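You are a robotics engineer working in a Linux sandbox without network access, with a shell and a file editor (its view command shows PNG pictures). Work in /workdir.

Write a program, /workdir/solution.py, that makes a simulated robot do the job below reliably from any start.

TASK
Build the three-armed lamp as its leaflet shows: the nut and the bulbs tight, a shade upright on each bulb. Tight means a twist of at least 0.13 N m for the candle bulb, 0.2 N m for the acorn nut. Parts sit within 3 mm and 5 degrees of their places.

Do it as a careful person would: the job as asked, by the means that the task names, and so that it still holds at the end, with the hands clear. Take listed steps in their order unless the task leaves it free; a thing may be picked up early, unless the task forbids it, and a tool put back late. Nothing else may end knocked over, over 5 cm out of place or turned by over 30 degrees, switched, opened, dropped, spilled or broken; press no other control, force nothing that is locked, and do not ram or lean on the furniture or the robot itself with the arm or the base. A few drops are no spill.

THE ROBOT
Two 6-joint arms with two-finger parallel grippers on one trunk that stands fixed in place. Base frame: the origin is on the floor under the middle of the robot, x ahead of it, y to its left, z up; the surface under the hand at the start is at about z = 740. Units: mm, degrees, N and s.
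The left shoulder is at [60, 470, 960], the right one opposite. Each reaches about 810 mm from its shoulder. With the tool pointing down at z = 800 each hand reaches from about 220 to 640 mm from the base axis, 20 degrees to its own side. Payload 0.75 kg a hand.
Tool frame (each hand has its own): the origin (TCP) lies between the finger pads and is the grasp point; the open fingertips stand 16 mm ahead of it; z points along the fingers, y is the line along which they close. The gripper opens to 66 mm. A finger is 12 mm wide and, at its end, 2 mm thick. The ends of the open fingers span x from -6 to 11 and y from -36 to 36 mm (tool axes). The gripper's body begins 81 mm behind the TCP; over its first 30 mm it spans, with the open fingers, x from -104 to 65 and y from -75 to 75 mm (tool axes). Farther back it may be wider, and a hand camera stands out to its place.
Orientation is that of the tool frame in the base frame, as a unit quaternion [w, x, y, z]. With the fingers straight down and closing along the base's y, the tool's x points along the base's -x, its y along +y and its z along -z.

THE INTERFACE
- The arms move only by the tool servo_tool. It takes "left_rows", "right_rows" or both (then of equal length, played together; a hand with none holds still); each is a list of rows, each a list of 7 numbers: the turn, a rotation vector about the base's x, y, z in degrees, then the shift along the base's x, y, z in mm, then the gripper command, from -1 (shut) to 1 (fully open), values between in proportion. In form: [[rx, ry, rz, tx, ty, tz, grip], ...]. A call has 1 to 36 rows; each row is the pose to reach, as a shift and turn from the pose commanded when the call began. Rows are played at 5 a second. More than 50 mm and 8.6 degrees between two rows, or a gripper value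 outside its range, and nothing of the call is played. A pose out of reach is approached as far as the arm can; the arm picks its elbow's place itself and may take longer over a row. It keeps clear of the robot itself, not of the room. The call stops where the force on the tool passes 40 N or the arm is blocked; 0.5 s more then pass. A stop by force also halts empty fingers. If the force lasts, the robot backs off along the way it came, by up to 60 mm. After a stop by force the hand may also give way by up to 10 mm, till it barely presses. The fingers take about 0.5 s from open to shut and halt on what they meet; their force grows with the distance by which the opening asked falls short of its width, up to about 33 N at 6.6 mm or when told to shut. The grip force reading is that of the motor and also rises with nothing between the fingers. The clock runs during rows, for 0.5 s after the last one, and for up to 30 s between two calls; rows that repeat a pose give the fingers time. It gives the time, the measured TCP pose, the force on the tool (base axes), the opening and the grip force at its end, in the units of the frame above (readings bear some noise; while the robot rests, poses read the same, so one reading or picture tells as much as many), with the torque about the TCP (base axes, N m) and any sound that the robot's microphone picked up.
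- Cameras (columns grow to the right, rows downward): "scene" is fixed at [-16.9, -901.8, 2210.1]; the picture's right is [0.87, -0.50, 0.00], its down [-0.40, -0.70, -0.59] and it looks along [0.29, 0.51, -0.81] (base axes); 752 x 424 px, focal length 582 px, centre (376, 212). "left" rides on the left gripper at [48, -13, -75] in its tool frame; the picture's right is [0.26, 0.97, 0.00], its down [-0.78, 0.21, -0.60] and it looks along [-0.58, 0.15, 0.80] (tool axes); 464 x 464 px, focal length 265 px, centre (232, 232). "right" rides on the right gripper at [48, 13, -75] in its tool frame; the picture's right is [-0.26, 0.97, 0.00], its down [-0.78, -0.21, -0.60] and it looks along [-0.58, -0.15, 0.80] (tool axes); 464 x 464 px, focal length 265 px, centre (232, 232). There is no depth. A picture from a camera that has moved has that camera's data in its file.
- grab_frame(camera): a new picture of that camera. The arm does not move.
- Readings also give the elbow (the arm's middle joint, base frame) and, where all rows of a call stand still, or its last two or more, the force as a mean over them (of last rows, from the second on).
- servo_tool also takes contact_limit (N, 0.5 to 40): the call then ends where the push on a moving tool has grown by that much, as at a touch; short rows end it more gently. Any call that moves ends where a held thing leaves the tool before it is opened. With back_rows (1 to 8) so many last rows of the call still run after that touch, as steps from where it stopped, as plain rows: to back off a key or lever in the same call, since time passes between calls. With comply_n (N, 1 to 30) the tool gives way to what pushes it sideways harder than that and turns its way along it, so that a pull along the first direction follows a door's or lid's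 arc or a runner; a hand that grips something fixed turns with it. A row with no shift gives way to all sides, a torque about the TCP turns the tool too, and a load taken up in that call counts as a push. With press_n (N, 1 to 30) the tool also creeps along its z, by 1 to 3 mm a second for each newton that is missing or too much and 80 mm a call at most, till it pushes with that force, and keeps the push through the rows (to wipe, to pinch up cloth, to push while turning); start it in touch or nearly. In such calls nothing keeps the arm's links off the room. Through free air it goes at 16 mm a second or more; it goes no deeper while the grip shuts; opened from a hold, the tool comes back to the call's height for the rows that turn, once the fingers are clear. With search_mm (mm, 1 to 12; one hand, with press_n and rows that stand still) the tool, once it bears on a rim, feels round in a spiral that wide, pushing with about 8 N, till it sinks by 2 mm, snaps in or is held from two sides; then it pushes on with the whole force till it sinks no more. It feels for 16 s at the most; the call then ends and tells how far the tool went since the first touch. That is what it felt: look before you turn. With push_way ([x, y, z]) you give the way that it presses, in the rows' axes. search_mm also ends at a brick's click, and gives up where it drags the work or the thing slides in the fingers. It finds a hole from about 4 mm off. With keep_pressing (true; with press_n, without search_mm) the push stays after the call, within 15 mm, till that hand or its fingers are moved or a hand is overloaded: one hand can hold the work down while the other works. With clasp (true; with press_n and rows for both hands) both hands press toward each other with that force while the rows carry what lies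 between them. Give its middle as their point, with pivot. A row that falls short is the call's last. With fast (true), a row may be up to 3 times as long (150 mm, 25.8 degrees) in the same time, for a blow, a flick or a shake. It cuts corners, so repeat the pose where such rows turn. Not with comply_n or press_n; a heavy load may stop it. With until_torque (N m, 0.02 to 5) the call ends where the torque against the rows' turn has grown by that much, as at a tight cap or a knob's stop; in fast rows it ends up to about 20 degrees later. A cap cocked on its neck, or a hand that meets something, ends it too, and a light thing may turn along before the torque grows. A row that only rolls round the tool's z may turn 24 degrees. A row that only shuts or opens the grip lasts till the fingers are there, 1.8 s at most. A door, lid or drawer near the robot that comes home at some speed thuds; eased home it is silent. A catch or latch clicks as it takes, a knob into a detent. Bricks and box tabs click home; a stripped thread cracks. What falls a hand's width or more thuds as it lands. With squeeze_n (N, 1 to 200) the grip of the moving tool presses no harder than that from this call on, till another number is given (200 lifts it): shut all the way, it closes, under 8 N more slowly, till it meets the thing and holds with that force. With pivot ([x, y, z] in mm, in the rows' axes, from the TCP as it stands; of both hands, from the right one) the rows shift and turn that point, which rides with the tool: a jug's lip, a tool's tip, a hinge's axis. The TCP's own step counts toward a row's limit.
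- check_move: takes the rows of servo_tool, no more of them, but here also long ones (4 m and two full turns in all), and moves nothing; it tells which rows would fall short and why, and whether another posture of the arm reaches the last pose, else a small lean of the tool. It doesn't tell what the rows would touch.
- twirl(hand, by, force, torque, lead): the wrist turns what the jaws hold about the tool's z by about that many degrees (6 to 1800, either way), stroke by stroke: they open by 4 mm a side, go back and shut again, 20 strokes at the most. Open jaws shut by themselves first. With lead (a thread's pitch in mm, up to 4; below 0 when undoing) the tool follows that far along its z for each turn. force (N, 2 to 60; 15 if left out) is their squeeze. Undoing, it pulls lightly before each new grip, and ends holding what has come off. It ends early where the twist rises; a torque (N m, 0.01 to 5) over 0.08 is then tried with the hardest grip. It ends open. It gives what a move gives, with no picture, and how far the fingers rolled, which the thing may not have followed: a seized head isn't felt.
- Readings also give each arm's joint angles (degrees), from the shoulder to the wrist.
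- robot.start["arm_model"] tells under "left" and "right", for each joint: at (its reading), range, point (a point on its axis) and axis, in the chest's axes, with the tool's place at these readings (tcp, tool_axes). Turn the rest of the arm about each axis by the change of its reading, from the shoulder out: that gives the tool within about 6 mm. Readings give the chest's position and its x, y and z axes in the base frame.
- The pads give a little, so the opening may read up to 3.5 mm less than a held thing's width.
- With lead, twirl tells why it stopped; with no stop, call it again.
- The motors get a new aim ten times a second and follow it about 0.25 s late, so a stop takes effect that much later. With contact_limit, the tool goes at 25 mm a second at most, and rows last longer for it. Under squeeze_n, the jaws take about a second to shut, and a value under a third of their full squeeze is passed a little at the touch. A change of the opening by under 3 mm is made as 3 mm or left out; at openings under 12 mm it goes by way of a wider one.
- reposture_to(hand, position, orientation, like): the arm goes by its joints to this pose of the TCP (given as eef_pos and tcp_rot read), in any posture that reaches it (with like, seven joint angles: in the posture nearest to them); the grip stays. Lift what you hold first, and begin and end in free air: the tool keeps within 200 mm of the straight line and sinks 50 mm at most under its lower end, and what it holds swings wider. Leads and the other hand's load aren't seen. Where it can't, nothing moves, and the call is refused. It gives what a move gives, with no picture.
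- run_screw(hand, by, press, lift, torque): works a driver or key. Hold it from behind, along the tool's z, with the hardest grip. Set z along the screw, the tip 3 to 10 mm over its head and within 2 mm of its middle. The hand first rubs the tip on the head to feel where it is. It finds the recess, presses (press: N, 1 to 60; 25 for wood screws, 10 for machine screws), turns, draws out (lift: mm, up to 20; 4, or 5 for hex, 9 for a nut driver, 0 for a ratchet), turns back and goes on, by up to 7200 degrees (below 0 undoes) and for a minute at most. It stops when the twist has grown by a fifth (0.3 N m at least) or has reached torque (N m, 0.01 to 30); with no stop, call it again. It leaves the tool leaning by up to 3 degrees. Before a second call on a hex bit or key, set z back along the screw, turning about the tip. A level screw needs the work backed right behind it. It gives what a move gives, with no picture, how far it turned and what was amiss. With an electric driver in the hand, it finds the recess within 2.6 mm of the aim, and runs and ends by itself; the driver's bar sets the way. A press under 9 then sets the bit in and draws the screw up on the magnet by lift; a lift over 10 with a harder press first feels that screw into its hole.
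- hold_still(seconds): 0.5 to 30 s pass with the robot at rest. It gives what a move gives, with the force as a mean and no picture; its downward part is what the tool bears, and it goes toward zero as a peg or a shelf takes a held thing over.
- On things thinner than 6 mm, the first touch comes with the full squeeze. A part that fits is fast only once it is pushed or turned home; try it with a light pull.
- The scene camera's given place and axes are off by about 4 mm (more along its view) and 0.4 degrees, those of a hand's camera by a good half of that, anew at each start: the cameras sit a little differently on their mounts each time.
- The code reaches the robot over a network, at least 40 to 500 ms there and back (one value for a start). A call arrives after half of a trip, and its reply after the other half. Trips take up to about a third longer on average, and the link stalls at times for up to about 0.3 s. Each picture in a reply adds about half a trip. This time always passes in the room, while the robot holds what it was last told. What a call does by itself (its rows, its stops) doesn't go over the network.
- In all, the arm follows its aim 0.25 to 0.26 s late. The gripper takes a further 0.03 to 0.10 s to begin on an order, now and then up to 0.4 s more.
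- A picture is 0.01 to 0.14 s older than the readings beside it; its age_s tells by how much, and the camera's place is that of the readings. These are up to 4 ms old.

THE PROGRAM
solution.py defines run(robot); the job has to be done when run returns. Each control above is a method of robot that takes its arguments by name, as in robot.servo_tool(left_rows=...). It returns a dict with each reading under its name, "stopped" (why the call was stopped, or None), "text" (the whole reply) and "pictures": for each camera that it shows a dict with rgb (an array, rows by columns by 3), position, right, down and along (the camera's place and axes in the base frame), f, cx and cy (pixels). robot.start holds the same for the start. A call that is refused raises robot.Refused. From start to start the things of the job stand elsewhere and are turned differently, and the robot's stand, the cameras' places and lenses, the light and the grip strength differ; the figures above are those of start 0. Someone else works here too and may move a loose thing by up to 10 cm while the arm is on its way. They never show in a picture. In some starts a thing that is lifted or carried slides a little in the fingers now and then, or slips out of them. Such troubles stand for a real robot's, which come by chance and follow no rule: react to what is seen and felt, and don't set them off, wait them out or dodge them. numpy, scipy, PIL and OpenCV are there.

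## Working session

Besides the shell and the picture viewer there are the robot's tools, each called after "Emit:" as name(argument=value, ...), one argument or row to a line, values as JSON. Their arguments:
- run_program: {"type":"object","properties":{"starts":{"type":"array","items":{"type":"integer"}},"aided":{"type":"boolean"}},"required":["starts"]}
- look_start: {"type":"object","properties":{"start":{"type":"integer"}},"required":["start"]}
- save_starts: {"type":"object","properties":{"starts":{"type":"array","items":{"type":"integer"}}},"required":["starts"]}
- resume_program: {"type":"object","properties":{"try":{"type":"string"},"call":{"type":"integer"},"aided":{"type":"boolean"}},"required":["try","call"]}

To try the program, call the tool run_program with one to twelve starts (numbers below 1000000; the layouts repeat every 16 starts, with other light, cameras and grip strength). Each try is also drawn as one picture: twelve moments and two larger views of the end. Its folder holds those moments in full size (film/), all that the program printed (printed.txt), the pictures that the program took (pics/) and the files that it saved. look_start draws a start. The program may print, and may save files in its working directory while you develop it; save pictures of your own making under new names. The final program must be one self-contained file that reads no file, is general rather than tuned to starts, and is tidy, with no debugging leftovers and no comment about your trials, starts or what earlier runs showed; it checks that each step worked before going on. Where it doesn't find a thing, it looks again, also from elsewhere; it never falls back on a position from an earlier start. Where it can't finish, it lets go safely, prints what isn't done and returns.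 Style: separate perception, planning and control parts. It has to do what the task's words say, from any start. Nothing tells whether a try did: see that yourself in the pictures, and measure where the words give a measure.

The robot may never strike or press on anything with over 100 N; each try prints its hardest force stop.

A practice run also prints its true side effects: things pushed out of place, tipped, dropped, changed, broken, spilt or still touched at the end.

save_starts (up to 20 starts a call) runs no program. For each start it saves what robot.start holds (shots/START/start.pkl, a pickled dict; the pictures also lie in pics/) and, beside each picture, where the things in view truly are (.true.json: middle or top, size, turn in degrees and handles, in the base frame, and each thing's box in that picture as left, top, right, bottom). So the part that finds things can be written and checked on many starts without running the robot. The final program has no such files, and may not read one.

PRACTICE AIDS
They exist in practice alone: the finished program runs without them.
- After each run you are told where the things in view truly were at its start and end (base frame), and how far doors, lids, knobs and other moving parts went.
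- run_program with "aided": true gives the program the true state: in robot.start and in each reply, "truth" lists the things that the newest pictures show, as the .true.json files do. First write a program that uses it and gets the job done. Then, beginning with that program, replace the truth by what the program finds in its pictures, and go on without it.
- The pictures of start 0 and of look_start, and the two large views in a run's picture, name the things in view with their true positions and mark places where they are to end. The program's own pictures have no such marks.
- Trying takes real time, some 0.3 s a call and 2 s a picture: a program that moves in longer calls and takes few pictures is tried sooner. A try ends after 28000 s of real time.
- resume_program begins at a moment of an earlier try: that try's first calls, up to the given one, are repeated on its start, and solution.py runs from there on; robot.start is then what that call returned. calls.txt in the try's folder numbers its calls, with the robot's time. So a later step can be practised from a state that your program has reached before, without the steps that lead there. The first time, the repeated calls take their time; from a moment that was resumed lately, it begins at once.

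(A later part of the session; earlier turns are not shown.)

```bash
cd /workdir; cat src/k_leaflet.py src/m_control.py src/p_cell.py
```

```text
# ======================================================================================
# Planning: the leaflet's steps
# ======================================================================================

class Thread:
    """A part that is screwed down by `length`, gripped from above at `height`, until it bears `twist` (N m)."""

    def __init__(self, length, pitch, height, width, twist):
        self.length, self.pitch, self.height, self.width, self.twist = length, pitch, height, width, twist


class Step:
    """Parts of one shape go to seats posed in their anchors: `depth` down from first touch, pressed with `force`.

    `aim` is how nearly a part has to be lined up over its seat, and `fit` how near to it a seated one is seen.
    """

    def __init__(self, shape, anchor, seats, depth, force, thread=None, aim=(1.8, 1.3, 4), fit=(5, 3.5, 3)):
        self.shape, self.anchor, self.seats = shape, anchor, np.reshape(seats, (-1, 4, 4))
        self.depth, self.force, self.thread, self.aim, self.fit = depth, force, thread, np.array(aim), np.array(fit)

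    def free_seats(self, column):
        """Pairs of anchor and seat that still want a part."""
        return [(anchor, seat) for anchor in column.family if anchor.shape is self.anchor for seat in self.seats
                if not any(rider.shape is self.shape and norm(pos(rider.T) - pos(anchor.T @ seat)) < 20 for rider in anchor.riders)]

    def misfit(self, T, seat):
        """How far a part is from its seat: turned, sideways and higher."""
        step = difference(T, seat)
        turned = angle_between(axis_z(T), axis_z(seat)) if self.shape.round else norm(step[:3])
        return np.array([turned, norm(step[3:5]), step[5]])

    def is_seated(self, T, seat, leeway=1.0):
        """Whether a part is at its seat, or farther down its thread."""
        error = self.misfit(T, seat)
        return bool((error < self.fit * leeway).all() and error[2] > -6 - (self.thread.length if self.thread else 0))


STEPS = [Step(ARM, COLUMN, SOCKETS, 20.4, 10),
         Step(COVER, COLUMN, pose(Z * 108.4), 23.6, 8),
         Step(NUT, COLUMN, pose(Z * 133), 0.0, 4, Thread(8.0, 1.25, 17.5, 24.5, 0.2), fit=(9, 4, 3)),
         Step(SLEEVE, ARM, HOLDER, 48.0, 6, fit=(7, 5, 3.5)),
         Step(BULB, ARM, HOLDER @ pose(Z * 42), 6.0, 6, Thread(7.5, 2.6, 49.0, 35.3, 0.13), fit=(12, 6, 3)),
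         Step(SHADE, BULB, pose(Z * 13.5), 75.5, 0, aim=(3.5, 2.2, 6), fit=(5, 4, 3.5))]


# ======================================================================================
# Control: one arm
# ======================================================================================

class Mishap(Exception):
    """A step did not go as planned; the job looks again and retries."""


class Arm:
    """Moves one arm. A joint follows its command only once its friction is taken up; `slack` tracks that."""

    STIFFNESS = np.array([1.2, 4.6, 3.9, 1.05, 2.0, 0.5])  # N m per degree

    def __init__(self, robot, hand):
        self.robot, self.hand = robot, hand
        self.kinematics = Kinematics(hand)
        self.camera = Camera(hand, self.kinematics)
        self.joints = self.opening = self.reply = None
        self.load = self.source = None  # what the hand holds, posed in the tool, and as it lay before
        self.held = 0.0  # the opening at which the load was gripped
        self.grip, self.slack = 1.0, np.zeros(6)
        self.read(robot.start)
        self.aim, self.pinned = self.joints, False

    def read(self, reply):
        w, x, y, z = reply[self.hand + "_tcp_rot"]
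        told = pose(reply[self.hand + "_eef_pos"], Rotation.from_quat([x, y, z, w]).as_matrix())
        coarse = np.delete(reply[self.hand + "_joint angles"], 2)
        J = self.kinematics.jacobian(coarse, true=False)
        self.joints = coarse + np.linalg.solve(J.T @ J + np.eye(6), J.T @ difference(told, self.kinematics.tool(coarse, False)))
        self.opening, self.reply = reply[self.hand + "_grip_width"], reply

    @property
    def tool(self):
        return self.kinematics.tool(self.joints)

    @property
    def carried(self):
        return Thing(self.load.shape, self.tool @ self.load.T)

    @property
    def command(self):
        return self.joints + self.slack

    @property
    def body(self):
        return arm_body(self.kinematics, self.joints, self.opening) + ([self.carried] if self.load else [])

    @property
    def friction(self):
        return np.array([0.28, 1.45 * self.lever(self.joints), 0.42, 0.12, 0.08, 0.2])

    def lever(self, joints):
        """How far out from the shoulder the arm's weight hangs, in m."""
        _, wrist, tool = self.kinematics.links(joints)
        return sum(norm((point - self.kinematics.shoulder)[..., :2]) for point in (wrist, pos(tool))) / 2000

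    def upheld(self, joints):
        """The aim at which the soft joints sag to these angles."""
        return joints - np.multiply.outer(self.lever(joints), [0, 2.55, 0, 0, 0, 0]) - [0, 0, 0.55, 0, 0, 0]

    def rows(self, commands, origin):
        """Rows that step the joints' aim as these commands step from the origin."""
        aims = self.aim + self.upheld(np.vstack([origin, commands])) - self.upheld(origin)
        told, self.aim = self.kinematics.tool(aims, true=False), aims[-1]
        return [[*map(float, step), self.grip] for step in difference(told[1:], told[0])]

    def account(self, commands, reply):
        """Take in a reply: the new readings, and how much of the joints' friction is taken up."""
        before, self.slack = self.joints, np.zeros(6)
        self.read(reply)
        if reply["stopped"] or "out of reach" in reply["text"]:
            self.aim, self.pinned = self.joints, False
            return reply["stopped"] or "out of reach"
        friction = self.friction
        if len(commands) > 3:
            for command in commands:
                before = np.clip(before, command - friction, command + friction)
            self.slack = commands[-1] - before
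        else:
            moved, lag = self.joints - before, np.clip(commands[-1] - self.joints, -friction, friction)
            self.slack = np.where(np.abs(moved) > 0.13, np.sign(moved) * friction, lag)
        return None

    def play(self, commands, **options):
        """Send joint commands as rows; returns why the arm stopped early, if it did."""
        line = np.vstack([self.command, *commands])
        for k in range(0, len(commands), 36):
            piece = line[k + 1:k + 37]
            stopped = self.account(piece, self.robot.servo_tool(**{self.hand + "_rows": self.rows(piece, line[k])}, **options))
            if stopped:
                return stopped
        return None

    def paced(self, dense, pace):
        """Commands along a line of joint angles, one for each row: easing in and out, and leading by the friction."""
        told = self.kinematics.tool(dense, true=False)
        steps = difference(told[1:], told[:-1])
        cost = np.maximum.reduce([norm(steps[:, :3]) / 7.0, norm(steps[:, 3:]) / 36, np.abs(np.diff(dense, axis=0)).max(1) / 10])
        along = np.concatenate([[0], np.cumsum(cost / pace + 1e-9)])
        weights = np.concatenate([[0.5], np.ones(int(along[-1])), [0.6, 0.25]])
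        marks = np.concatenate([[0], np.cumsum(weights)]) / weights.sum() * along[-1]
        joints = np.stack([np.interp(marks, along, joint) for joint in dense.T], 1)
        lead, friction, commands = self.slack, self.friction, []
        for before, after in zip(joints, joints[1:]):
            lead = np.clip(lead + 7 * (after - before), -friction, friction)
            commands.append(after + lead)
        return commands

    def follow(self, waypoints, pace=1.0):
        """Go through free air along joint waypoints; returns whether the arm got to their end."""
        self.pin()
        commands = [command for a, b in zip([self.joints, *waypoints], waypoints)
                    for command in self.paced(np.linspace(a, b, 40), pace)]
        stopped = self.play(commands + commands[-1:])
        if stopped and stopped != "out of reach":
            raise Mishap(f"the {self.hand} arm was stopped on its way: {stopped}")
        self.rest(waypoints[-1])
        return travel(self.joints, waypoints[-1]) < 60

    def rest(self, goal):
        """Wait while the arm is still catching up with its goal."""
        for _ in range(4):
            before = self.joints
            if travel(before, goal) < 12:
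                return
            self.play([self.command])
            if travel(before, self.joints) < 1.5:
                return

    def slide(self, goal, pace=0.4, **options):
        """Take the tool straight to a pose; returns why it stopped early, if it did."""
        start = self.tool
        dense = self.kinematics.solve(nudged(start, np.linspace(0, 1, 20)[:, None] * difference(goal, start)))
        if not np.abs(np.diff(dense, axis=0)).max() < 20:
            raise Mishap(f"the {self.hand} arm cannot go straight there")
        commands = self.paced(dense, pace)
        return self.play(commands + commands[-1:], **options)

    def glide(self, goal, pace=0.4):
        """Slide where nothing should be in the way."""
        stopped = self.slide(goal, pace)
        if stopped and stopped != "out of reach":
            raise Mishap(f"the {self.hand} arm was stopped: {stopped}")

    def settle(self, goal, point=np.zeros(3), tolerance=(1.0, 1.0, 1.0), tries=7):
        """Creep up to a pose until a point of the tool is within tolerance: in turn, sideways and in height."""
        target, centre = self.kinematics.solve(goal), pose(point)
        if np.isnan(target).any():
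            raise Mishap(f"the {self.hand} arm cannot reach that far")
        for k in range(tries + 1):
            error = difference(goal @ centre, self.tool @ centre)
            miss = np.max(np.array([norm(error[:3]), norm(error[3:5]), abs(error[5])]) / tolerance)
            if miss < 1 + 0.08 * k or k == tries:
                return miss
            step = target - self.joints
            lead = np.where(np.abs(step) < 0.08, self.slack, np.sign(step) * self.friction)
            self.creep(self.joints + 0.9 * step + self.slack + 0.8 * (lead - self.slack))

    def creep(self, command):
        """Go to a joint command close by, in as few rows as that takes."""
        self.play(np.linspace(self.command, command, int(np.abs(command - self.command).sum() / 4) + 2)[1:])

    def bear_down(self, depth):
        """Aim that far below where the arm stands, so that it is drawn neither up nor aside as its wrist rolls."""
        lower = np.linalg.lstsq(self.kinematics.jacobian(self.joints), np.array([0, 0, 0, 0, 0, -depth]), rcond=0.01)[0]
        self.creep(self.command + self.upheld(self.joints + lower) - self.aim)

    def haul(self, tools, force):
        """Pull what the fingers hold along tool poses, leading the soft joints by what that force bends them."""
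        path = self.kinematics.solve(tools)
        leads = [np.degrees(self.kinematics.jacobian(joints)[3:].T @ force) / 1000 / self.STIFFNESS for joints in path]
        commands = [*np.linspace(self.command, path[0] + leads[0], 6)[1:], *(path + leads), *[path[-1] + leads[-1]] * 3]
        if self.play(commands):
            return
        self.slack = commands[-1] - self.joints
        self.play(np.linspace(self.command, self.joints, 5)[1:])

    def open_to(self, opening):
        self.grip = float(np.clip(opening / 33 - 1, -1, 1))
        if abs(opening - self.opening) > 2:
            self.play([self.command] * 2)

    def shut(self, force):
        self.grip = -1.0
        self.play([self.command] * 6, squeeze_n=force)

    def press(self, force, rows=5, **options):
        """Creep down until the tool pushes with that force."""
        self.play([self.command] * rows, press_n=force, push_way=[0, 0, -1], **options)
        self.aim, self.pinned, self.slack = self.joints, False, np.zeros(6)

    def pin(self):
        """In free air, tell the robot its aim outright after a stop or a press has changed it."""
        if self.pinned:
            return
        self.aim = self.upheld(self.command)
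        told = self.kinematics.tool(self.aim, true=False)
        x, y, z, w = Rotation.from_matrix(rot(told)).as_quat().tolist()
        self.read(self.robot.reposture_to(hand=self.hand, position=pos(told).tolist(), orientation=[w, x, y, z],
                                          like=np.insert(self.joints, 2, 0).tolist()))
        self.pinned = True

    @property
    def rolled(self):
        """The wrist's roll, counted the way that threads tighten."""
        return self.joints[5] * self.kinematics.signs[5]

    @property
    def twist(self):
        """The torque that resists a tightening roll, with the wrist's friction in it."""
        return -dot(np.array(self.reply[self.hand + "_torque"]), axis_z(self.tool))

    def roll(self, by, step=22.0, **options):
        """Turn the wrist's last joint alone; returns why it stopped early, if it did."""
        slack, end = self.slack, self.command + np.eye(6)[5] * by * self.kinematics.signs[5]
        stopped = self.play([*np.linspace(self.command, end, int(np.ceil(abs(by) / step)) + 1)[1:], end], **options)
        if not stopped:
            self.slack = np.append(slack[:5], self.slack[5])
        return stopped

    def picture(self):
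        data = self.robot.grab_frame(camera=self.hand)["pictures"][self.hand]
        return Picture(self.camera, data, self.joints, self.opening)


# ======================================================================================
# Control: two arms among the things on the table
# ======================================================================================

PARKED = np.array([20, -25, 125, 0, 70, 0.0])
UNSEEN = Thing(Shape("unseen", [box(DARK, (150, 900), (-750, 750), (TABLE_Z, TABLE_Z + 120))], gap=400.0), pose())


class Cell:
    """The two arms, and what is known of the things on the table."""

    def __init__(self, robot):
        self.arms = [Arm(robot, hand) for hand in HANDS]
        self.calibration = Calibration({arm.hand: arm.camera for arm in self.arms})
        self.backdrop, self.things = None, []
        self.wary = True  # something may be on the table that is not among the things
        self.spots = []  # places where something may have changed
        self.tried = []  # tool poses at which a grip was tried

    @property
    def table(self):
        return self.backdrop.table if self.backdrop else None

    @property
    def column(self):
        for thing in self.things:
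            if thing.shape is COLUMN:
                return thing
        raise Mishap("the column was not found")

    def other(self, arm):
        return self.arms[arm is self.arms[0]]

    def besides(self, *things):
        return [thing for thing in self.things if thing not in things]

    def space(self, arm, extra=()):
        things = self.things + self.other(arm).body + [UNSEEN] * self.wary + list(extra)
        return Space(arm.kinematics, things, arm.opening, arm.load, self.table)

    def go(self, arm, goal, *further):
        """Move an arm to joint angles round everything; the other arm makes room for these and the further ones."""
        other, goals = self.other(arm), np.array([goal, *further])
        if arm.kinematics.room(goal) < -2:
            raise Mishap(f"the {arm.hand} arm cannot reach that far")
        against, alone = (Space(arm.kinematics, things, arm.opening, arm.load).clearance(goals) for things in (other.body, []))
        if (against < alone).any() and not other.load:
            self.park(other)
        path = self.space(arm).path(arm.joints, goal)
        if path is None and not other.load:
            self.park(other)
            path = self.space(arm).path(arm.joints, goal)
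        if path is None or not arm.follow(path, 0.6 if arm.load else 1.0):
            raise Mishap(f"no way was found for the {arm.hand} arm")

    def park(self, arm):
        goal = np.append(PARKED[:5], np.clip(arm.joints[5], -90, 90))
        path = self.space(arm).path(arm.joints, goal) if travel(arm.joints, goal) > 40 else None
        if path:
            arm.follow(path)

    def view(self, arm, points, eyes=(), ahead=(), subject=None, distance=150.0, lowest=12.0):
        """Take an empty hand to where its camera sees the points, from another side than these eyes did.

        It keeps clear of the other arm, also at its joint angles `ahead`. Returns whether there is such a place.
        """
        other = self.other(arm)
        arm.open_to(OPEN)
        space = self.space(arm, [thing for joints in ahead for thing in arm_body(other.kinematics, joints, OPEN)])
        screens = self.besides(subject) + arm_body(other.kinematics, other.joints, other.opening)
        for goal in viewpoints(arm.camera, space, arm.joints, np.reshape(points, (-1, 3)), screens, eyes, distance, lowest)[:3]:
            path = self.space(arm).path(arm.joints, goal)
            if path and arm.follow(path):
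                return True
        return False

    def snap(self, arm):
        picture = arm.picture()
        if self.calibration.grain:
            self.calibration.register(picture)
        return picture

    def screens(self, *things):
        """What may hide these things: the other things and the hands."""
        return self.besides(*things) + [thing for arm in self.arms for thing in arm.body]

    def refit(self, thing, pictures, slack, reaches=(6, 4, 2, 2)):
        """Bring a thing's pose up to date from fresh pictures; returns whether they show it there."""
        screens = self.screens(*thing.family)
        fit = fit_pose(thing, pictures, screens, slack, reaches)
        seen = rated(thing, fit, pictures, screens)
        note("refit", thing.shape.name, difference(fit.T, thing.T), fit.shares, fit.counts, "q", seen.quality, pictures=pictures, things=[seen])
        if seen.quality > 0.3:
            thing.move_to(fit.T)
        return seen.quality > 0.3

    def locate(self, part, pictures):
        """Refit the whole lamp, and then the branch with this part, which has play in its socket; returns whether it was seen."""
        lamp = self.column
        lamp.move_to(levelled(lamp.T))
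        found = self.refit(lamp, pictures, (0.6, 0.6, 3, 3, 3, 1), (8, 5, 3, 2, 2))
        for branch in lamp.riders:
            if branch.shape is ARM and part in branch.family:
                found = self.refit(branch, pictures, (0.7, 0.7, 1, 2, 2, 1))
        return found

    def lose(self, thing):
        """Forget where a loose part is, and look for it before going on."""
        self.spots.append(thing.middle)
        self.things, self.wary = self.besides(thing), True
        return Mishap(f"the {thing.shape.name} is not where it should be")
```

```bash
cd /workdir; cat src/q_looking.py src/r_handling.py
```

```text
# ======================================================================================
# Skills: looking over the table
# ======================================================================================

SURVEY = np.array([[35, 15, 83, 35, 81, 14], [42, 5, 99, 14, 68, 74], [38, 33, 63, -23, 49, 156],
                   [5, 42, 47, 31, 77, 157], [-19, 32, 58, 27, 81, 147], [-29, 32, 76, 67, 86, 45],
                   [40, -18, 120, -19, 90, -47], [8, -26, 138, -21, 69, -84]], float)


def survey(cell):
    """Pictures of the whole table from both hands; the first ones also calibrate the arms."""
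    pictures = []
    for joints, arm in itertools.product(SURVEY, cell.arms):
        arm.open_to(OPEN)
        if Space(arm.kinematics, cell.things, OPEN).clearance(joints[None])[0] > 20:
            cell.go(arm, joints)
            pictures.append(cell.snap(arm))
    if cell.backdrop is None:
        cell.calibration.solve(pictures)
        cell.backdrop = Backdrop(pictures)
        cell.things = [cell.backdrop.leaflet]
        note("calibration", cell.calibration.values.round(1))
    return pictures


def look_at(cell, spot, count):
    """Pictures of a spot from several sides, by the nearer hand."""
    arm = min(cell.arms, key=lambda arm: norm(arm.kinematics.shoulder - spot))
    if norm(pos(cell.other(arm).tool) - spot) < 330:
        cell.park(cell.other(arm))
    pictures = []
    for _ in range(count):
        if cell.view(arm, spot, [pos(picture.T) for picture in pictures], distance=230, lowest=35):
            pictures.append(cell.snap(arm))
    note("look at", spot, len(pictures))
    return pictures


def recheck(cell, pictures):
    """Update the things that the pictures show, and forget the loose parts that have gone."""
    mounted = [rider for thing in cell.things for rider in thing.family[1:]]
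    for thing in cell.besides(*mounted):
        others, views = cell.besides(*thing.family), best_views(thing, pictures)
        if thing.shape is LEAFLET or sum(len(Sighting(thing, view, others).points) > 25 for view in views) < 2:
            continue
        seen = verify(thing, pictures, others)
        note("recheck", thing.shape.name, thing.middle, seen.middle - thing.middle, "q", seen.quality)
        if seen.quality < 0.45 and thing.shape is COLUMN:
            seen = (find(COLUMN, 1, Votes(pictures, cell.backdrop, others), pictures, others) + [seen])[0]
        if seen.quality > 0.45:
            turns = pose(R=about(Z, np.arange(0, 360, STANDING.get(thing.shape, 360))))
            thing.move_to(min(seen.T @ turns, key=lambda T: norm(difference(T, thing.T)[:3])))
        elif thing.shape not in STANDING:
            cell.lose(thing)


def search(cell, pictures):
    """Find the missing things in the pictures, looking closer at what is doubtful; returns whether all are there."""
    settled, visited = cell.things, []
    for _ in range(4):
        cell.things = take_stock(pictures, cell.backdrop, settled)
        note("stock", [(t.shape.name, t.middle.round().tolist(), round(float(t.quality), 2)) for t in cell.things if t not in settled])
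        short = [k for k, group in enumerate(STOCK) if lacking(group, cell.things)]
        spots = [thing.middle for thing in cell.things if not is_sure(thing)]
        if short:
            spots = cell.spots + Votes(pictures, cell.backdrop, cell.things).leftovers(len(visited) + 2) + spots
        count = len(visited)
        for spot in spots:
            if len(visited) < count + 3 and all(norm(spot - other) > 60 for other in visited):
                visited.append(spot)
                pictures = pictures + look_at(cell, spot, 3)
        if len(visited) == count:
            break
        later = [shape for group in STOCK[min(short, default=9) + 1:] for shape in group]
        settled = [thing for thing in cell.things if thing in settled or is_sure(thing) and thing.shape not in later]
    for thing in cell.things:
        thing.quality = 1.0
    return not any(lacking(group, cell.things) for group in STOCK)


def look_again(cell):
    """Bring the things up to date: first round the spots where something happened, then everywhere."""
    cell.wary = True
    spots, cell.spots = cell.spots, []
    pictures = []
    for k, spot in enumerate(spots):
        if all(norm(spot - other) > 60 for other in spots[:k]):
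            pictures += look_at(cell, spot, 4)
    recheck(cell, pictures)
    if not pictures or not search(cell, pictures):
        pictures = survey(cell)
        recheck(cell, pictures)
        search(cell, pictures)
    cell.wary, cell.spots = False, []


# ======================================================================================
# Skills: taking, passing on and putting down
# ======================================================================================

SQUEEZE = {COLUMN: 200, ARM: 200, COVER: 25, NUT: 25, SLEEVE: 14, BULB: 14, SHADE: 10}
PIVOTS = [nudged(pose(), np.array(step, float)) for step in
          ([0, 14, 0, 0, 0, 0], [0, -14, 0, 0, 0, 0], [10, 0, 0, 0, 0, 0], [-10, 0, 0, 0, 0, 0], [0, 30, 0, 0, 0, 0],
           [0, -30, 0, 0, 0, 0], [0, 0, 0, 0, 0, 7], [0, 0, 0, 7, 0, 0], [0, 0, 0, -7, 0, 0])]


def withdraw(arm, opening):
    arm.open_to(opening)
    arm.load = None
    arm.glide(arm.kinematics.backed(arm.tool, STAND_OFF))


def go_round(arm, tool, width):
    """From the stand-off, bring the open fingers round something that wide; returns whether they got there."""
    arm.open_to(opening_for(width))
    entry = arm.kinematics.backed(tool, 24)
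    arm.glide(entry)
    arm.settle(entry, tolerance=(2.0, 2.0, 3.0), tries=3)
    arm.glide(tool @ pose(-Z * 2), 0.25)
    miss = arm.settle(tool, tolerance=(1.5, 1.4, 1.2))
    note("   around", miss, difference(arm.tool, tool))
    return miss < 3


def take(arm, thing, T, grasp):
    """Shut the hand on a thing that is at T by the arm's own readings."""
    if go_round(arm, T @ grasp.T, grasp.width):
        arm.shut(SQUEEZE[thing.shape])
    note("   shut", difference(arm.tool, T @ grasp.T), "width", grasp.width, arm.opening)
    if not max(grasp.width - grasp.give, 2.5) < arm.opening < grasp.width + 3.5:
        withdraw(arm, opening_for(grasp.width))
        raise Mishap(f"the {arm.hand} hand did not get its grip")
    in_hand = inverse(arm.tool) @ T
    arm.load, arm.source = Thing(thing.shape, shifted(in_hand, -Y * (in_hand @ grasp.T)[1, 3])), thing
    arm.held = arm.opening


def grip(cell, arm, thing, grasp):
    """Take hold of a thing where it stands, after a close look at it."""
    arm.open_to(OPEN)
    cell.go(arm, *arm.kinematics.solve(np.array([stand_off(thing.T @ grasp.T), thing.T @ grasp.T])))
    cell.spots = [thing.middle]
    picture = cell.snap(arm)
    if not cell.refit(thing, [picture], (2, 2, 3, 2, 2, 0.7)):
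        raise Mishap(f"the {thing.shape.name} is not where it was")
    cell.tried.append(thing.T @ grasp.T)
    take(arm, thing, arm.tool @ inverse(picture.tool) @ thing.T, grasp)
    cell.things.remove(thing)


def pick_up(cell, arm, part, grasp):
    grip(cell, arm, part, grasp)
    arm.glide(shifted(arm.tool, Z * lift_for(part, cell.things)), 0.3)


def let_go(cell, arm):
    """Open the hand and draw it back; returns what it held, among the things again."""
    thing = arm.source
    thing.move_to(arm.carried.T)
    cell.things.append(thing)
    cell.spots = [thing.middle]
    withdraw(arm, opening_for(arm.opening))
    return thing


def check_hold(cell, arm):
    """Feel whether the hand still holds its load; if not, keep clear of where that may be until it has been looked for."""
    arm.shut(SQUEEZE[arm.load.shape])
    if arm.opening > max(0.7 * arm.held, 2.5):
        return
    thing, last = arm.source, arm.carried
    if norm(last.middle - thing.middle) > 100:
        thing.move_to(last.T)
    cell.things.append(thing)
    cell.spots = [thing.middle, np.append(last.middle[:2], TABLE_Z + 20)]
    arm.load, cell.wary = None, True


def measure_load(cell, arm):
    """Fit the pose of an arm's load in its hand to a picture from each hand; returns the pictures."""
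    pictures = [cell.snap(arm), cell.snap(cell.other(arm))]
    carriers, shape = [pictures[0].tool] * 2, arm.load.shape
    screens = cell.things + hand_body(arm.tool, arm.opening)
    fit = fit_pose(arm.load, pictures, screens, (6, 4), carriers=carriers)
    if fit.share < 0.6:
        starts = [fit.T] + [pivot @ arm.load.T for pivot in PIVOTS]
        fit = best_fit(arm.load, starts, pictures, screens, (8, 5), carriers)
    note("   load", shape.name, difference(fit.T, arm.load.T), fit.shares, fit.counts, pictures=pictures, things=[Thing(shape, carriers[0] @ fit.T)])
    if fit.share < 0.3:
        raise Mishap(f"the {shape.name} does not sit in the hand as it should")
    arm.load.T = fit.T
    return pictures


def hand_over(cell, giver, wanted):
    """Pass the giver's load to the other hand, in one of the wanted grasps; returns that grasp."""
    taker, shape = cell.other(giver), giver.load.shape
    joints, grasp = next(hand_overs(giver, taker, cell.things, cell.table, wanted), (None, None))
    if grasp is None:
        raise Mishap(f"no way was found to pass the {shape.name} to the {taker.hand} hand")
    note("hand over", shape.name, "to", taker.hand, pos(giver.kinematics.tool(joints)), grasp.width, grasp.mounts)
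    cell.go(giver, joints)
    points = apply(giver.carried.T, shape.points[:6])
    cell.view(taker, points, [pos(giver.camera.place(giver.joints))], distance=170, lowest=-30)
    measure_load(cell, giver)
    cell.go(taker, taker.kinematics.solve(giver.carried.T @ grasp.T @ pose(-Z * STAND_OFF)))
    own, seen = measure_load(cell, giver)
    take(taker, giver.source, taker.tool @ inverse(seen.tool) @ own.tool @ giver.load.T, grasp)
    withdraw(giver, opening_for(giver.opening))
    cell.park(giver)
    return grasp


def fetch(cell, arm, part, grasp, goals, merits, rise):
    """Pick a part up, and pass it on till a hand holds it as one of the goals needs; returns that arm and goal."""
    pick_up(cell, arm, part, grasp)
    for _ in range(4):
        for holding in (inverse(arm.load.T), grasp.T) if grasp.mounts else ():
            goal = plan_place(arm, holding, goals, cell.things, rise, merits)
            if goal is not None:
                return arm, goal
        placings = [(placing_scores(hand.kinematics, part.shape, goals, cell.things, rise) + merits[:, None]).max(0)
                    for hand in (cell.other(arm), arm)]
        grasp, arm = hand_over(cell, arm, taking_scores(part.shape, *placings)), cell.other(arm)
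    raise Mishap(f"no way was found to put the {part.shape.name} in its place")


def put_down(cell, arm, goal):
    """Set the load gently on the table, and see where it has come to rest."""
    cell.go(arm, *arm.kinematics.solve(shifted(goal, np.outer([LIFT, 0], Z)) @ inverse(arm.load.T)))
    arm.glide(shifted(goal, Z * 7) @ inverse(arm.load.T), 0.3)
    arm.settle(shifted(goal, Z * 3) @ inverse(arm.load.T), tolerance=(2.0, 4.0, 1.5))
    arm.press(2, 3)
    thing = let_go(cell, arm)
    arm.open_to(OPEN)
    if not cell.refit(thing, [cell.snap(arm)], (3, 3, 6, 5, 5, 1), (9, 6, 4, 2, 2)):
        raise cell.lose(thing)


def haul(cell, column, site):
    """Slide the heavy column towards its site, and see where it has got to."""
    plan = plan_haul(cell.arms, column, cell.besides(column), site)
    if plan is None:
        raise Mishap("no grasp was found to slide the column")
    arm, grasp, poses = plan
    note("haul", arm.hand, grasp.width, pos(poses[0]), pos(poses[-1]), "site", pos(site), difference(site, column.T))
    cell.park(cell.other(arm))
    grip(cell, arm, column, grasp)
    arm.haul(poses @ inverse(poses[0]) @ arm.tool, unit(pos(poses[-1]) - pos(poses[0])) * 11 + Z * 6)
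    let_go(cell, arm)
    column.move_to(levelled(column.T))
    arm.open_to(OPEN)
    pictures = [cell.snap(arm)]
    for viewer in (cell.other(arm), arm):
        if cell.view(viewer, column.middle, [pos(picture.T) for picture in pictures], subject=column, distance=190):
            pictures.append(cell.snap(viewer))
    seen = verify(column, pictures, cell.besides(column))
    note("hauled", difference(seen.T, column.T), "to site", difference(site, seen.T), seen.quality, pictures=pictures, things=[seen])
    if seen.quality < 0.45:
        raise Mishap("the column is not where it was slid to")
    column.move_to(seen.T)
```

```bash
cd /workdir; cat src/s_mounting.py src/t_job.py; cat dev/h.py
```

```text
# ======================================================================================
# Skills: seating a part, and screwing it tight
# ======================================================================================

EXTRA_TWIST = 0.09  # N m over what a thread needs


def line_up(cell, arm, step, anchor, seat):
    """Hold the load just over its seat, judged from pictures of both.

    Returns the seat by the arm's readings, or None if the load sits in the hand such that the arm cannot take it there.
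    """
    viewer, hover = cell.other(arm), Z * (step.depth + 5)
    seated = anchor.T @ seat @ inverse(arm.load.T)
    ahead = arm.kinematics.solve(np.array([shifted(seated, hover + Z * 17), shifted(seated, hover / 2), seated, stand_off(seated)]))
    cell.go(arm, *ahead)
    cell.spots = [pos(anchor.T @ seat)]
    points = pos(anchor.T @ seat) + np.outer(step.depth + np.array([-12, 1, 10, 22, 35]), Z)
    eyes, watching = [pos(arm.camera.place(arm.joints))], False
    for leeway in (1, 1, 1, 1.2, 1.4, 1.7):
        if not watching:
            if not cell.view(viewer, points, eyes, ahead, anchor):
                cell.park(viewer)
            eyes.append(pos(viewer.camera.place(viewer.joints)))
        pictures = measure_load(cell, arm)
        watching = cell.locate(anchor, pictures)
        if not watching and len(eyes) > 2:
            raise Mishap("the lamp is not where it was")
        if watching:
            target = arm.tool @ inverse(pictures[0].tool) @ anchor.T @ seat
            error = step.misfit(arm.carried.T, shifted(target, hover))
            note("   lined", error)
            goal = shifted(target, hover) @ inverse(arm.load.T)
            if arm.kinematics.room(arm.kinematics.solve(shifted(goal, np.array([Z * 2, -hover])))).min() < -2:
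                return None
            if (np.abs(error) < step.aim * leeway).all():
                return target
            arm.glide(shifted(goal, Z * 2), 0.25)
            arm.settle(goal, pos(arm.load.T), (1.0, 0.8, 2.0))
    raise Mishap(f"the {step.shape.name} could not be lined up")


def lower(cell, arm, step, anchor, seat, target):
    """Take the lined-up load down and press it home; returns whether the pictures show it seated."""
    def tool_at(height):
        return shifted(target, Z * height) @ inverse(arm.load.T)

    if step.force:
        arm.settle(tool_at(step.depth + 4), pos(arm.load.T), (1.0, 0.6, 2.0), 3)
        arm.slide(tool_at(max(step.depth - 3, 0)), 0.12)
        arm.press(step.force, int(step.depth / 2.5) + 5)
        note("   pressed", step.misfit(arm.carried.T, target))
        if step.misfit(arm.carried.T, target)[2] > 3:
            arm.press(step.force, int(step.depth / 2.5) + 5, search_mm=3)
            note("   searched", step.misfit(arm.carried.T, target))
    else:
        arm.slide(tool_at(step.depth / 2), 0.2)
        arm.slide(tool_at(4), 0.12)
        arm.settle(tool_at(1), tolerance=(2.0, 1.5, 2.0), tries=4)
    pictures = measure_load(cell, arm)
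    cell.locate(anchor, pictures)
    note("   lowered", step.misfit(pictures[0].tool @ arm.load.T, anchor.T @ seat))
    return step.is_seated(pictures[0].tool @ arm.load.T, anchor.T @ seat, 1.1 if step.force else 2.0)


def set_upright(part, seat):
    """Take a part to be at its seat, spun as it is."""
    part.move_to(pose(pos(seat), turn_onto(axis_z(part.T), axis_z(seat)) @ rot(part.T)))


def inspect(cell, part, step, anchor, seat, pictures):
    """Whether the pictures show a part at its seat in the anchor."""
    cell.locate(anchor, pictures)
    set_upright(part, anchor.T @ seat)
    found = cell.refit(part, pictures, (3, 3), (10, 6, 3.5, 2, 2))
    note("   inspect", step.misfit(part.T, anchor.T @ seat))
    if not (found and step.is_seated(part.T, anchor.T @ seat)):
        return False
    if part.shape.round:
        set_upright(part, anchor.T @ seat)
    return True


def mount(cell, arm, step, anchor, seat):
    """Put an arm's load at its seat in the anchor, and let it go there."""
    for _ in range(4):
        target = line_up(cell, arm, step, anchor, seat)
        if target is not None:
            if lower(cell, arm, step, anchor, seat, target):
                break
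            arm.glide(shifted(arm.tool, Z * (step.depth + 15 - step.misfit(arm.carried.T, target)[2])), 0.25)
        goal = plan_place(arm, inverse(arm.load.T), (anchor.T @ seat)[None], cell.things, step.depth + 22)
        seat = seat if goal is None else inverse(anchor.T) @ goal
    else:
        raise Mishap(f"the {step.shape.name} does not go into its place")
    part = let_go(cell, arm)
    arm.open_to(OPEN)
    if not inspect(cell, part, step, anchor, seat, [cell.snap(hand) for hand in cell.arms]):
        raise Mishap(f"the {step.shape.name} did not stay in its place")
    anchor.riders.append(part)


def wind_back(arm):
    """Roll the open hand back for a new stroke; returns the twist that the wrist's friction alone shows."""
    if arm.pinned:
        arm.bear_down(0)
    arm.pin()
    arm.roll(WOUND_BACK - 6 - arm.rolled)
    arm.roll(6, 3)
    return arm.twist


def stroke(arm, thread, idle):
    """Roll on till the wrist's end or till the thread is tight; returns the highest twist that it bore."""
    peak, end = 0.0, -WOUND_BACK
    arm.bear_down(5)
    while arm.rolled < end - 10:
        if not arm.roll(min(end - arm.rolled, 160), 8, until_torque=0.08) and arm.twist - idle < 0.12:
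            continue
        twists = [0.0]
        while len(twists) < 30 and arm.rolled < end + 8:
            if arm.roll(1.6, 0.8):
                raise Mishap(f"the {arm.hand} hand was stopped as it turned")
            twists.append(arm.twist - idle)
            peak = max(peak, np.mean(twists[-2:]))
            slipping = len(twists) > 10 and max(twists[-10:]) < max(twists[:-10]) + 0.01
            if peak > thread.twist + EXTRA_TWIST or slipping and peak > 0.1 or len(twists) > 7 and peak < 0.08:
                break
        note("   twists", np.array(twists), "idle", idle, "rolled", arm.rolled)
        if peak > 0.11:
            break
    return peak


def sight_thread(cell, arm, part, height):
    """A point at that height on a part's axis by the arm's readings, and whether fresh pictures show the part."""
    pictures = [cell.snap(arm), cell.snap(cell.other(arm))]
    cell.locate(part, pictures)
    found = cell.refit(part, pictures, (1.5, 2.5))
    return pos(arm.tool @ inverse(pictures[0].tool) @ part.T @ pose(Z * height)), found


def tighten(cell, part, step, anchor):
    """Screw a part down from above, stroke by stroke, till it bears the full twist."""
    thread, name = step.thread, part.shape.name
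    plan = plan_thread_grip(cell.arms, pos(part.T) + Z * thread.height, cell.things)
    if plan is None:
        raise Mishap(f"the {name} cannot be reached from above")
    arm, tool, wait = plan
    viewer = cell.other(arm)
    ahead = arm.kinematics.solve(tool @ pose(R=about(Z, np.arange(0, 330, 40))))
    arm.open_to(OPEN)
    cell.go(arm, wait, *ahead)
    cell.spots = [part.middle]
    if not cell.view(viewer, part.middle + np.outer([-8, 0, 8], Z), [pos(arm.camera.place(arm.joints))], ahead, part, 170):
        cell.park(viewer)
    point, found = sight_thread(cell, arm, part, thread.height)
    if not found:
        raise Mishap(f"the {name} is not on its thread")
    note("tighten", name, arm.hand, step.misfit(part.T, anchor.T @ step.seats[0]))
    go_round(arm, pose(point, rot(tool)), thread.width)
    firm = 0
    for _ in range(int(thread.length / thread.pitch * 1.2) + 6):
        arm.open_to(opening_for(thread.width))
        idle = wind_back(arm)
        point, _ = sight_thread(cell, arm, part, thread.height)
        arm.settle(pose(point, rot(tool)), tolerance=(1.5, 1.0, 2.0), tries=5)
        arm.shut(200)
        if arm.opening < thread.width - 7:
            raise Mishap(f"the {name} is not on its thread")
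        twist = stroke(arm, thread, idle)
        firm += twist > 1.25 * thread.twist
        note("   stroke", twist, "idle", idle, step.misfit(part.T, anchor.T @ step.seats[0]), "w", arm.opening)
        if twist > thread.twist + EXTRA_TWIST or firm == 2:
            break
    withdraw(arm, OPEN)
    home = step.seats[0] @ pose(-Z * thread.length)
    if not inspect(cell, part, step, anchor, home, [cell.snap(arm), cell.snap(viewer)]) or not firm:
        raise Mishap(f"the {name} did not come tight on its seat")


# ======================================================================================
# The job
# ======================================================================================

class Job:
    """Works through the leaflet; what comes next always follows from what is on the lamp."""

    def __init__(self, robot):
        self.cell = Cell(robot)
        self.site = None  # where the column is to stand
        self.tight = []  # the parts that have been screwed tight
        self.shifted = []  # the parts that have been carried to another place on the table, once for each time
        self.relayed = []  # the shades that have been moved on from one bulb to another
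        self.placings = {}  # for each arm, how well it can mount the next part with each kind of grasp
        self.upset = True  # the hands and the things have to be seen to before going on

    @property
    def column(self):
        return self.cell.column

    @property
    def loose(self):
        lamp = self.column.family
        return [thing for thing in self.cell.things if thing.shape not in STANDING and thing not in lamp]

    def places_for(self, part, shoulders=SHOULDERS, count=14):
        site = self.column.T if self.site is None else self.site
        return spare_places(part, self.cell.besides(part), self.cell.table, self.column.T, site, shoulders, count)

    def shift_one(self, parts, placings=None):
        """Carry one of these parts to a free place, a handy one if placing scores are given; returns whether it did."""
        cell, plans = self.cell, []
        for part in (part for part in parts if self.shifted.count(part) < 3):
            if placings:
                places = self.places_for(part, [arm.kinematics.shoulder[:2] for arm in placings], 30)
                places = handy_places(part.shape, places, cell.besides(part), placings)
            else:
                places = self.places_for(part)
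            plans.append((*plan_shift(cell.arms, part, cell.besides(part), places, cell.tried), part))
        score, arm, grasp, place, part = max(plans, key=lambda plan: plan[0], default=[None] * 5)
        if arm is None:
            return False
        note("fetch", part.shape.name, part.middle, arm.hand, "scores", np.array([p[0] for p in plans]), "width", grasp.width, "lean", angle_between(axis_z(part.T @ grasp.T), -Z), "shift to", pos(place))
        self.shifted.append(part)
        pick_up(cell, arm, part, grasp)
        put_down(cell, arm, place)
        return True

    def stand_column(self):
        """One move towards having the column and the parts in reach, with room round it; returns whether one was needed."""
        cell, column, loose = self.cell, self.column, self.loose
        fixed = cell.besides(column, *loose)
        if self.site is None:
            self.site = choose_site(column, fixed, loose, cell.table)
        if self.site is None:
            raise Mishap("no place was found to build the lamp")
        there = norm(pos(column.T) - pos(self.site)) < 25 and thread_reach(column.T) < FARTHEST_THREAD
        site = column.T if there else self.site
        if self.shift_one([part for part in loose if in_the_way(part, column.T, site) or out_of_reach(cell.arms, part, fixed, site)]):
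            return True
        if not there:
            haul(cell, column, site)
        return not there

    def fit_one(self, step, parts):
        """Put the handiest of these parts at a free seat, or clear what lies on it; returns whether there was a way."""
        cell, seats, rise = self.cell, step.free_seats(self.column), step.depth + 22
        goals = np.array([anchor.T @ seat for anchor, seat in seats])
        goals = np.vstack([goals, goals @ SLEEVE_FLIP]) if step.shape is SLEEVE else goals
        placings = {arm: placing_scores(arm.kinematics, step.shape, goals, cell.besides(*parts), rise) for arm in cell.arms}
        merits = hardest_first(step.shape, parts, placings)
        self.placings = {arm: (scores + merits[:, None]).max(0) for arm, scores in placings.items()}
        plans = [(*plan_pick(cell.arms, part, cell.besides(part), self.placings, cell.tried), part) for part in parts]
        score, arm, grasp, part = max(plans, key=lambda plan: plan[0])
        if arm is None or self.shift_one([other for other in self.loose if other is not part and burial(part, [other]) > 0.7]):
            return arm is not None
        note("fetch", part.shape.name, part.middle, arm.hand, "scores", np.array([p[0] for p in plans]), "width", grasp.width, "lean", angle_between(axis_z(part.T @ grasp.T), -Z), "tilt", angle_between(axis_z(grasp.T), -Z), np.array([p.max() for p in self.placings.values()]))
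        self.relayed += [part] * (part not in self.loose)
        self.dismount(part)
        arm, goal = fetch(cell, arm, part, grasp, goals, merits, rise)
        if axis_z(goal)[2] < 0:
            goal, arm.load.T = goal @ SLEEVE_FLIP, arm.load.T @ SLEEVE_FLIP
        anchor, _ = min(seats, key=lambda pair: norm(pos(pair[0].T @ pair[1]) - pos(goal)))
        mount(cell, arm, step, anchor, inverse(anchor.T) @ goal)
        return True

    def dismount(self, part):
        """Count a part as loose again."""
        for anchor in self.cell.things:
            anchor.riders = [rider for rider in anchor.riders if rider is not part]

    def add_part(self, step):
        """Mount one part of a step, or else make that easier.

        A shade that only the other hand can take to its seat goes there by way of a nearer seat.
        """
        parts = [part for part in self.loose if part.shape is step.shape]
        if not parts:
            raise Mishap(f"no {step.shape.name} was found")
        if self.fit_one(step, parts):
            return
        able = {arm: scores for arm, scores in self.placings.items() if np.isfinite(scores).any()}
        relays = [part for part in self.column.family if part.shape is step.shape is SHADE and part not in self.relayed]
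        near = [other for other in self.loose if other not in parts
                and min(other.distance(apply(part.T, part.shape.points), 70).min() for part in parts) < 70]
        if not (len(able) == 1 and relays and self.fit_one(step, relays)
                or self.shift_one(parts, able) or self.shift_one(near) or self.shift_one(parts)):
            raise Mishap(f"no grasp was found for the {step.shape.name}")

    def next_move(self):
        """Do the next thing that the lamp lacks; returns whether it lacked any."""
        column = self.column
        if not column.riders and self.stand_column():
            return True
        for step in STEPS:
            for anchor, part in [(anchor, part) for anchor in column.family for part in anchor.riders]:
                if part.shape is step.shape and step.thread and part not in self.tight:
                    tighten(self.cell, part, step, anchor)
                    self.tight.append(part)
                    return True
            if step.free_seats(column):
                self.add_part(step)
                return True
        return False

    def review(self):
        """Look the finished lamp over: each shade must still sit upright on its bulb."""
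        cell = self.cell
        for bulb, shade in [(bulb, shade) for bulb in self.column.family if bulb.shape is BULB for shade in bulb.riders]:
            cell.spots = [shade.middle]
            pictures = look_at(cell, shade.middle, 2)
            if pictures and not inspect(cell, shade, STEPS[-1], bulb, STEPS[-1].seats[0], pictures):
                self.dismount(shade)
                raise Mishap("a shade no longer sits on its bulb")

    def take_bearings(self):
        """Look again; parts on a thread that are not tight yet count as mounted, like any other, if found at a free seat."""
        for thing in self.cell.things:
            if thing.shape in (NUT, BULB) and thing not in self.tight:
                self.dismount(thing)
        look_again(self.cell)
        for step in STEPS:
            for (anchor, seat), part in itertools.product(step.free_seats(self.column), self.loose):
                if part.shape is step.shape and step.is_seated(part.T, anchor.T @ seat, 1.3):
                    anchor.riders.append(part)

    def free_hands(self):
        """After a mishap: back both hands off, and put down what they still hold."""
        cell = self.cell
        for arm in cell.arms:
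            if arm.load and arm.load.shape is COLUMN:
                let_go(cell, arm)
            elif arm.load:
                check_hold(cell, arm)
            if not arm.load:
                arm.open_to(opening_for(arm.opening))
            goal = cell.space(arm).retreat(arm.joints)
            if goal is not None:
                arm.slide(goal, 0.25)
        for arm in cell.arms:
            if arm.load:
                self.unload(arm)

    def unload(self, arm):
        """Put an arm's load on the table: as it lay before, or else as low as the hand can hold it."""
        cell, held = self.cell, arm.carried
        leans = [turn_onto(axis_z(arm.tool), way) for way in -heading(np.arange(0, 360, 45), 40)] + [np.eye(3)]
        ways = [arm.source] + [Thing(held.shape, pose(pos(held.T), lean @ rot(held.T))) for lean in leans]
        for lying in sorted(ways, key=lambda way: resting_height(way) - 12 * (way is arm.source)):
            place = plan_place(arm, inverse(arm.load.T), self.places_for(lying), cell.things, LIFT)
            if place is not None:
                spots = cell.spots
                put_down(cell, arm, place)
                cell.spots += spots
                return
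        raise Mishap(f"no place was found to put the {held.shape.name} down")

    def undone(self):
        """What the lamp still lacks, in words."""
        lamp = [part for thing in self.cell.things if thing.shape is COLUMN for part in thing.family]
        wants = []
        for step in STEPS:
            total = sum(group.get(step.shape, 0) for group in STOCK)
            done = sum(part.shape is step.shape and (not step.thread or part in self.tight) for part in lamp)
            if done < total:
                wants.append(f"{total - done} x {step.shape.name}")
        return wants

    def work(self):
        """Go on until the lamp is whole, or until the mishaps show that it will not be."""
        in_a_row = 0
        for _ in range(120):
            try:
                if self.upset:
                    self.free_hands()
                    self.take_bearings()
                    self.upset = False
                mark(self)
                if not self.next_move():
                    self.review()
                    break
                in_a_row = 0
            except Exception as mishap:
                print(f"Trying again: {mishap}")
                note("MISHAP", mishap, trace=True)
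                self.upset, in_a_row = True, in_a_row + 1
                if in_a_row == 6:
                    break

    def stand_clear(self):
        """End with both hands empty and away from the lamp."""
        moves = [self.free_hands] * self.upset + [functools.partial(self.cell.park, arm) for arm in self.cell.arms]
        for move in moves:
            try:
                move()
            except Exception as mishap:
                print(f"While standing clear: {mishap}")


def run(robot):
    job = Job(robot)
    job.work()
    job.stand_clear()
    wants = job.undone()
    print("Not done: " + ", ".join(wants) if wants else "The lamp is built.")


# ---------------- dev harness
import pickle,time,os,sys,traceback,types,resource
np.set_printoptions(precision=2,suppress=True,linewidth=220)
cv2.setNumThreads(1)
SH={s.name:s for s in (LEAFLET,COLUMN,SHADE,ARM_RACK,BULB_RACK,SLEEVE_BOARD,ARM,COVER,BULB,SLEEVE,NUT,HOLDER_ON_PAN)}
LOG=open('log.txt','w');CALLS=[];SPY=[None];SHOTS=[];NSHOT=[0]
def log(*a):
    s=SPY[0];print(f'{s.n:4d}' if s else '',*[round(float(x),2) if isinstance(x,(float,np.floating)) else x for x in a],file=LOG,flush=True)
class Spy:
    def __init__(s,r,n=0):s.r=r;s.n=n;s.start=r.start;s.Refused=r.Refused;s.last=r.start;s.truth=None;SPY[0]=s
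    def __getattr__(s,k):
        f=getattr(s.r,k)
        def g(**kw):
            s.n+=1;o=f(**kw)
            if k!='grab_frame' and k!='check_move':s.last=o
            if o.get('truth'):s.truth=o['truth']
            CALLS.append((s.n,k,{a:(np.array(b,np.float32) if 'rows' in a else b) for a,b in kw.items()},{a:b for a,b in o.items() if a not in('pictures','text')}))
            opts={a:b for a,b in kw.items() if 'rows' not in a};snd=[v for a,v in o.items() if 'sound' in a and v]
            if k=='servo_tool' and (o.get('stopped') or 'out of reach' in o['text'] or snd or 'search_mm' in kw):log('      call',opts,'|',o.get('stopped'),snd,'|',brief(o))
            return o
        return g
def brief(o):
    return ' / '.join(l for l in o['text'].split('\n') if not l.startswith(('left_','right_','chest','clock')))[:300]
MOD=sys.modules['sol']=types.ModuleType('sol')
for _k,_v in list(globals().items()):
    if isinstance(_v,type) and _v.__module__==__name__:_v.__module__='sol';setattr(MOD,_k,_v)
class Pk(pickle.Pickler):
    def persistent_id(s,o):
        if isinstance(o,Shape) and o.name in SH:return o.name
        if isinstance(o,Spy):return 'robot'
        if isinstance(o,Grain):
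            if not os.path.exists('grain.pkl'):pickle.dump((o.cell,o.values,o.weights),open('grain.pkl','wb'))
            return 'grain'
def mark(job):
    s=SPY[0]
    with open(f'{s.n}.ck','wb') as f:Pk(f).dump(job)
    log('---- mark clock',s.last['clock'],'cpu',int(time.process_time()),'mem',resource.getrusage(0).ru_maxrss//1024)
    if STOP(job):raise KeyboardInterrupt
def restore(path,spy):
    class U(pickle.Unpickler):
        def persistent_load(s,k):return spy if k=='robot' else Grain(*pickle.load(open(os.path.dirname(path)+'/grain.pkl','rb'))) if k=='grain' else SH[k]
    return U(open(path,'rb')).load()
def overlay(p,things,size=300,focus=None,radius=None,label=''):
    focus=things[0].middle if focus is None else focus;radius=radius or max(things[0].shape.radius,35)
    c,d=p.project(np.array(focus));h=np.clip(radius/max(d,20)*p.focal*1.15,15,232);s=size/2/h;c=np.clip(c,h,464-h)
    M=np.array([[s,0,size/2-s*c[0]],[0,s,size/2-s*c[1]]]);im=cv2.warpAffine(p.rgb,M,(size,size),flags=cv2.INTER_CUBIC)
    for t in things:
        S=Sighting(t,p,[o for o in things if o is not t])
        if len(S.points)<2:continue
        S.search(t.T,2);r=S.residuals(t.T)[0];ok=(abs(r)<1)&(S.strength>0.4)
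        for (u,v),k in zip(p.project(apply(t.T,S.points))[0]*s+M[:,2],ok):cv2.circle(im,(int(u*8),int(v*8)),6,(0,255,0) if k else (255,0,0),-1,cv2.LINE_AA,3)
    im=cv2.rotate(im,cv2.ROTATE_180) if rot(p.T)[2,1]>0 else im
    cv2.putText(im,label,(2,12),0,0.45,(255,255,0));os.makedirs('ov',exist_ok=True);NSHOT[0]+=1
    cv2.imwrite(f'ov/{SPY[0].n if SPY[0] else 0:04d}_{NSHOT[0]:03d}.jpg',im[...,::-1])
def note(*a,pictures=(),things=(),trace=False):
    if a:log(*a)
    if trace:log('      at',' < '.join(f'{f.name}' for f in traceback.extract_tb(sys.exc_info()[2])[::-1]))
    for p in pictures:overlay(p,things,label=f'{SPY[0].n if SPY[0] else 0} {str(a[0]).strip()} {p.camera.hand}')
def of(c,shape):return [t for t in c.things if t.shape is shape]
STOP=lambda job:False
RESUME=None
_run,_Job=run,Job
def run(robot):
    global Job
    spy=Spy(robot,RESUME[1] if RESUME else 0)
    try:
        if RESUME:
            job=restore(f'/workdir/runs/{RESUME[0]}/{RESUME[1]}.ck',spy);Job=lambda r:job
        _run(spy)
    except KeyboardInterrupt:print('stopped')
    except Exception:log(traceback.format_exc());print(traceback.format_exc()[-500:])
    log('END clock',spy.last['clock'],'cpu',int(time.process_time()))
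    pickle.dump(CALLS,open('calls.pkl','wb'))
```

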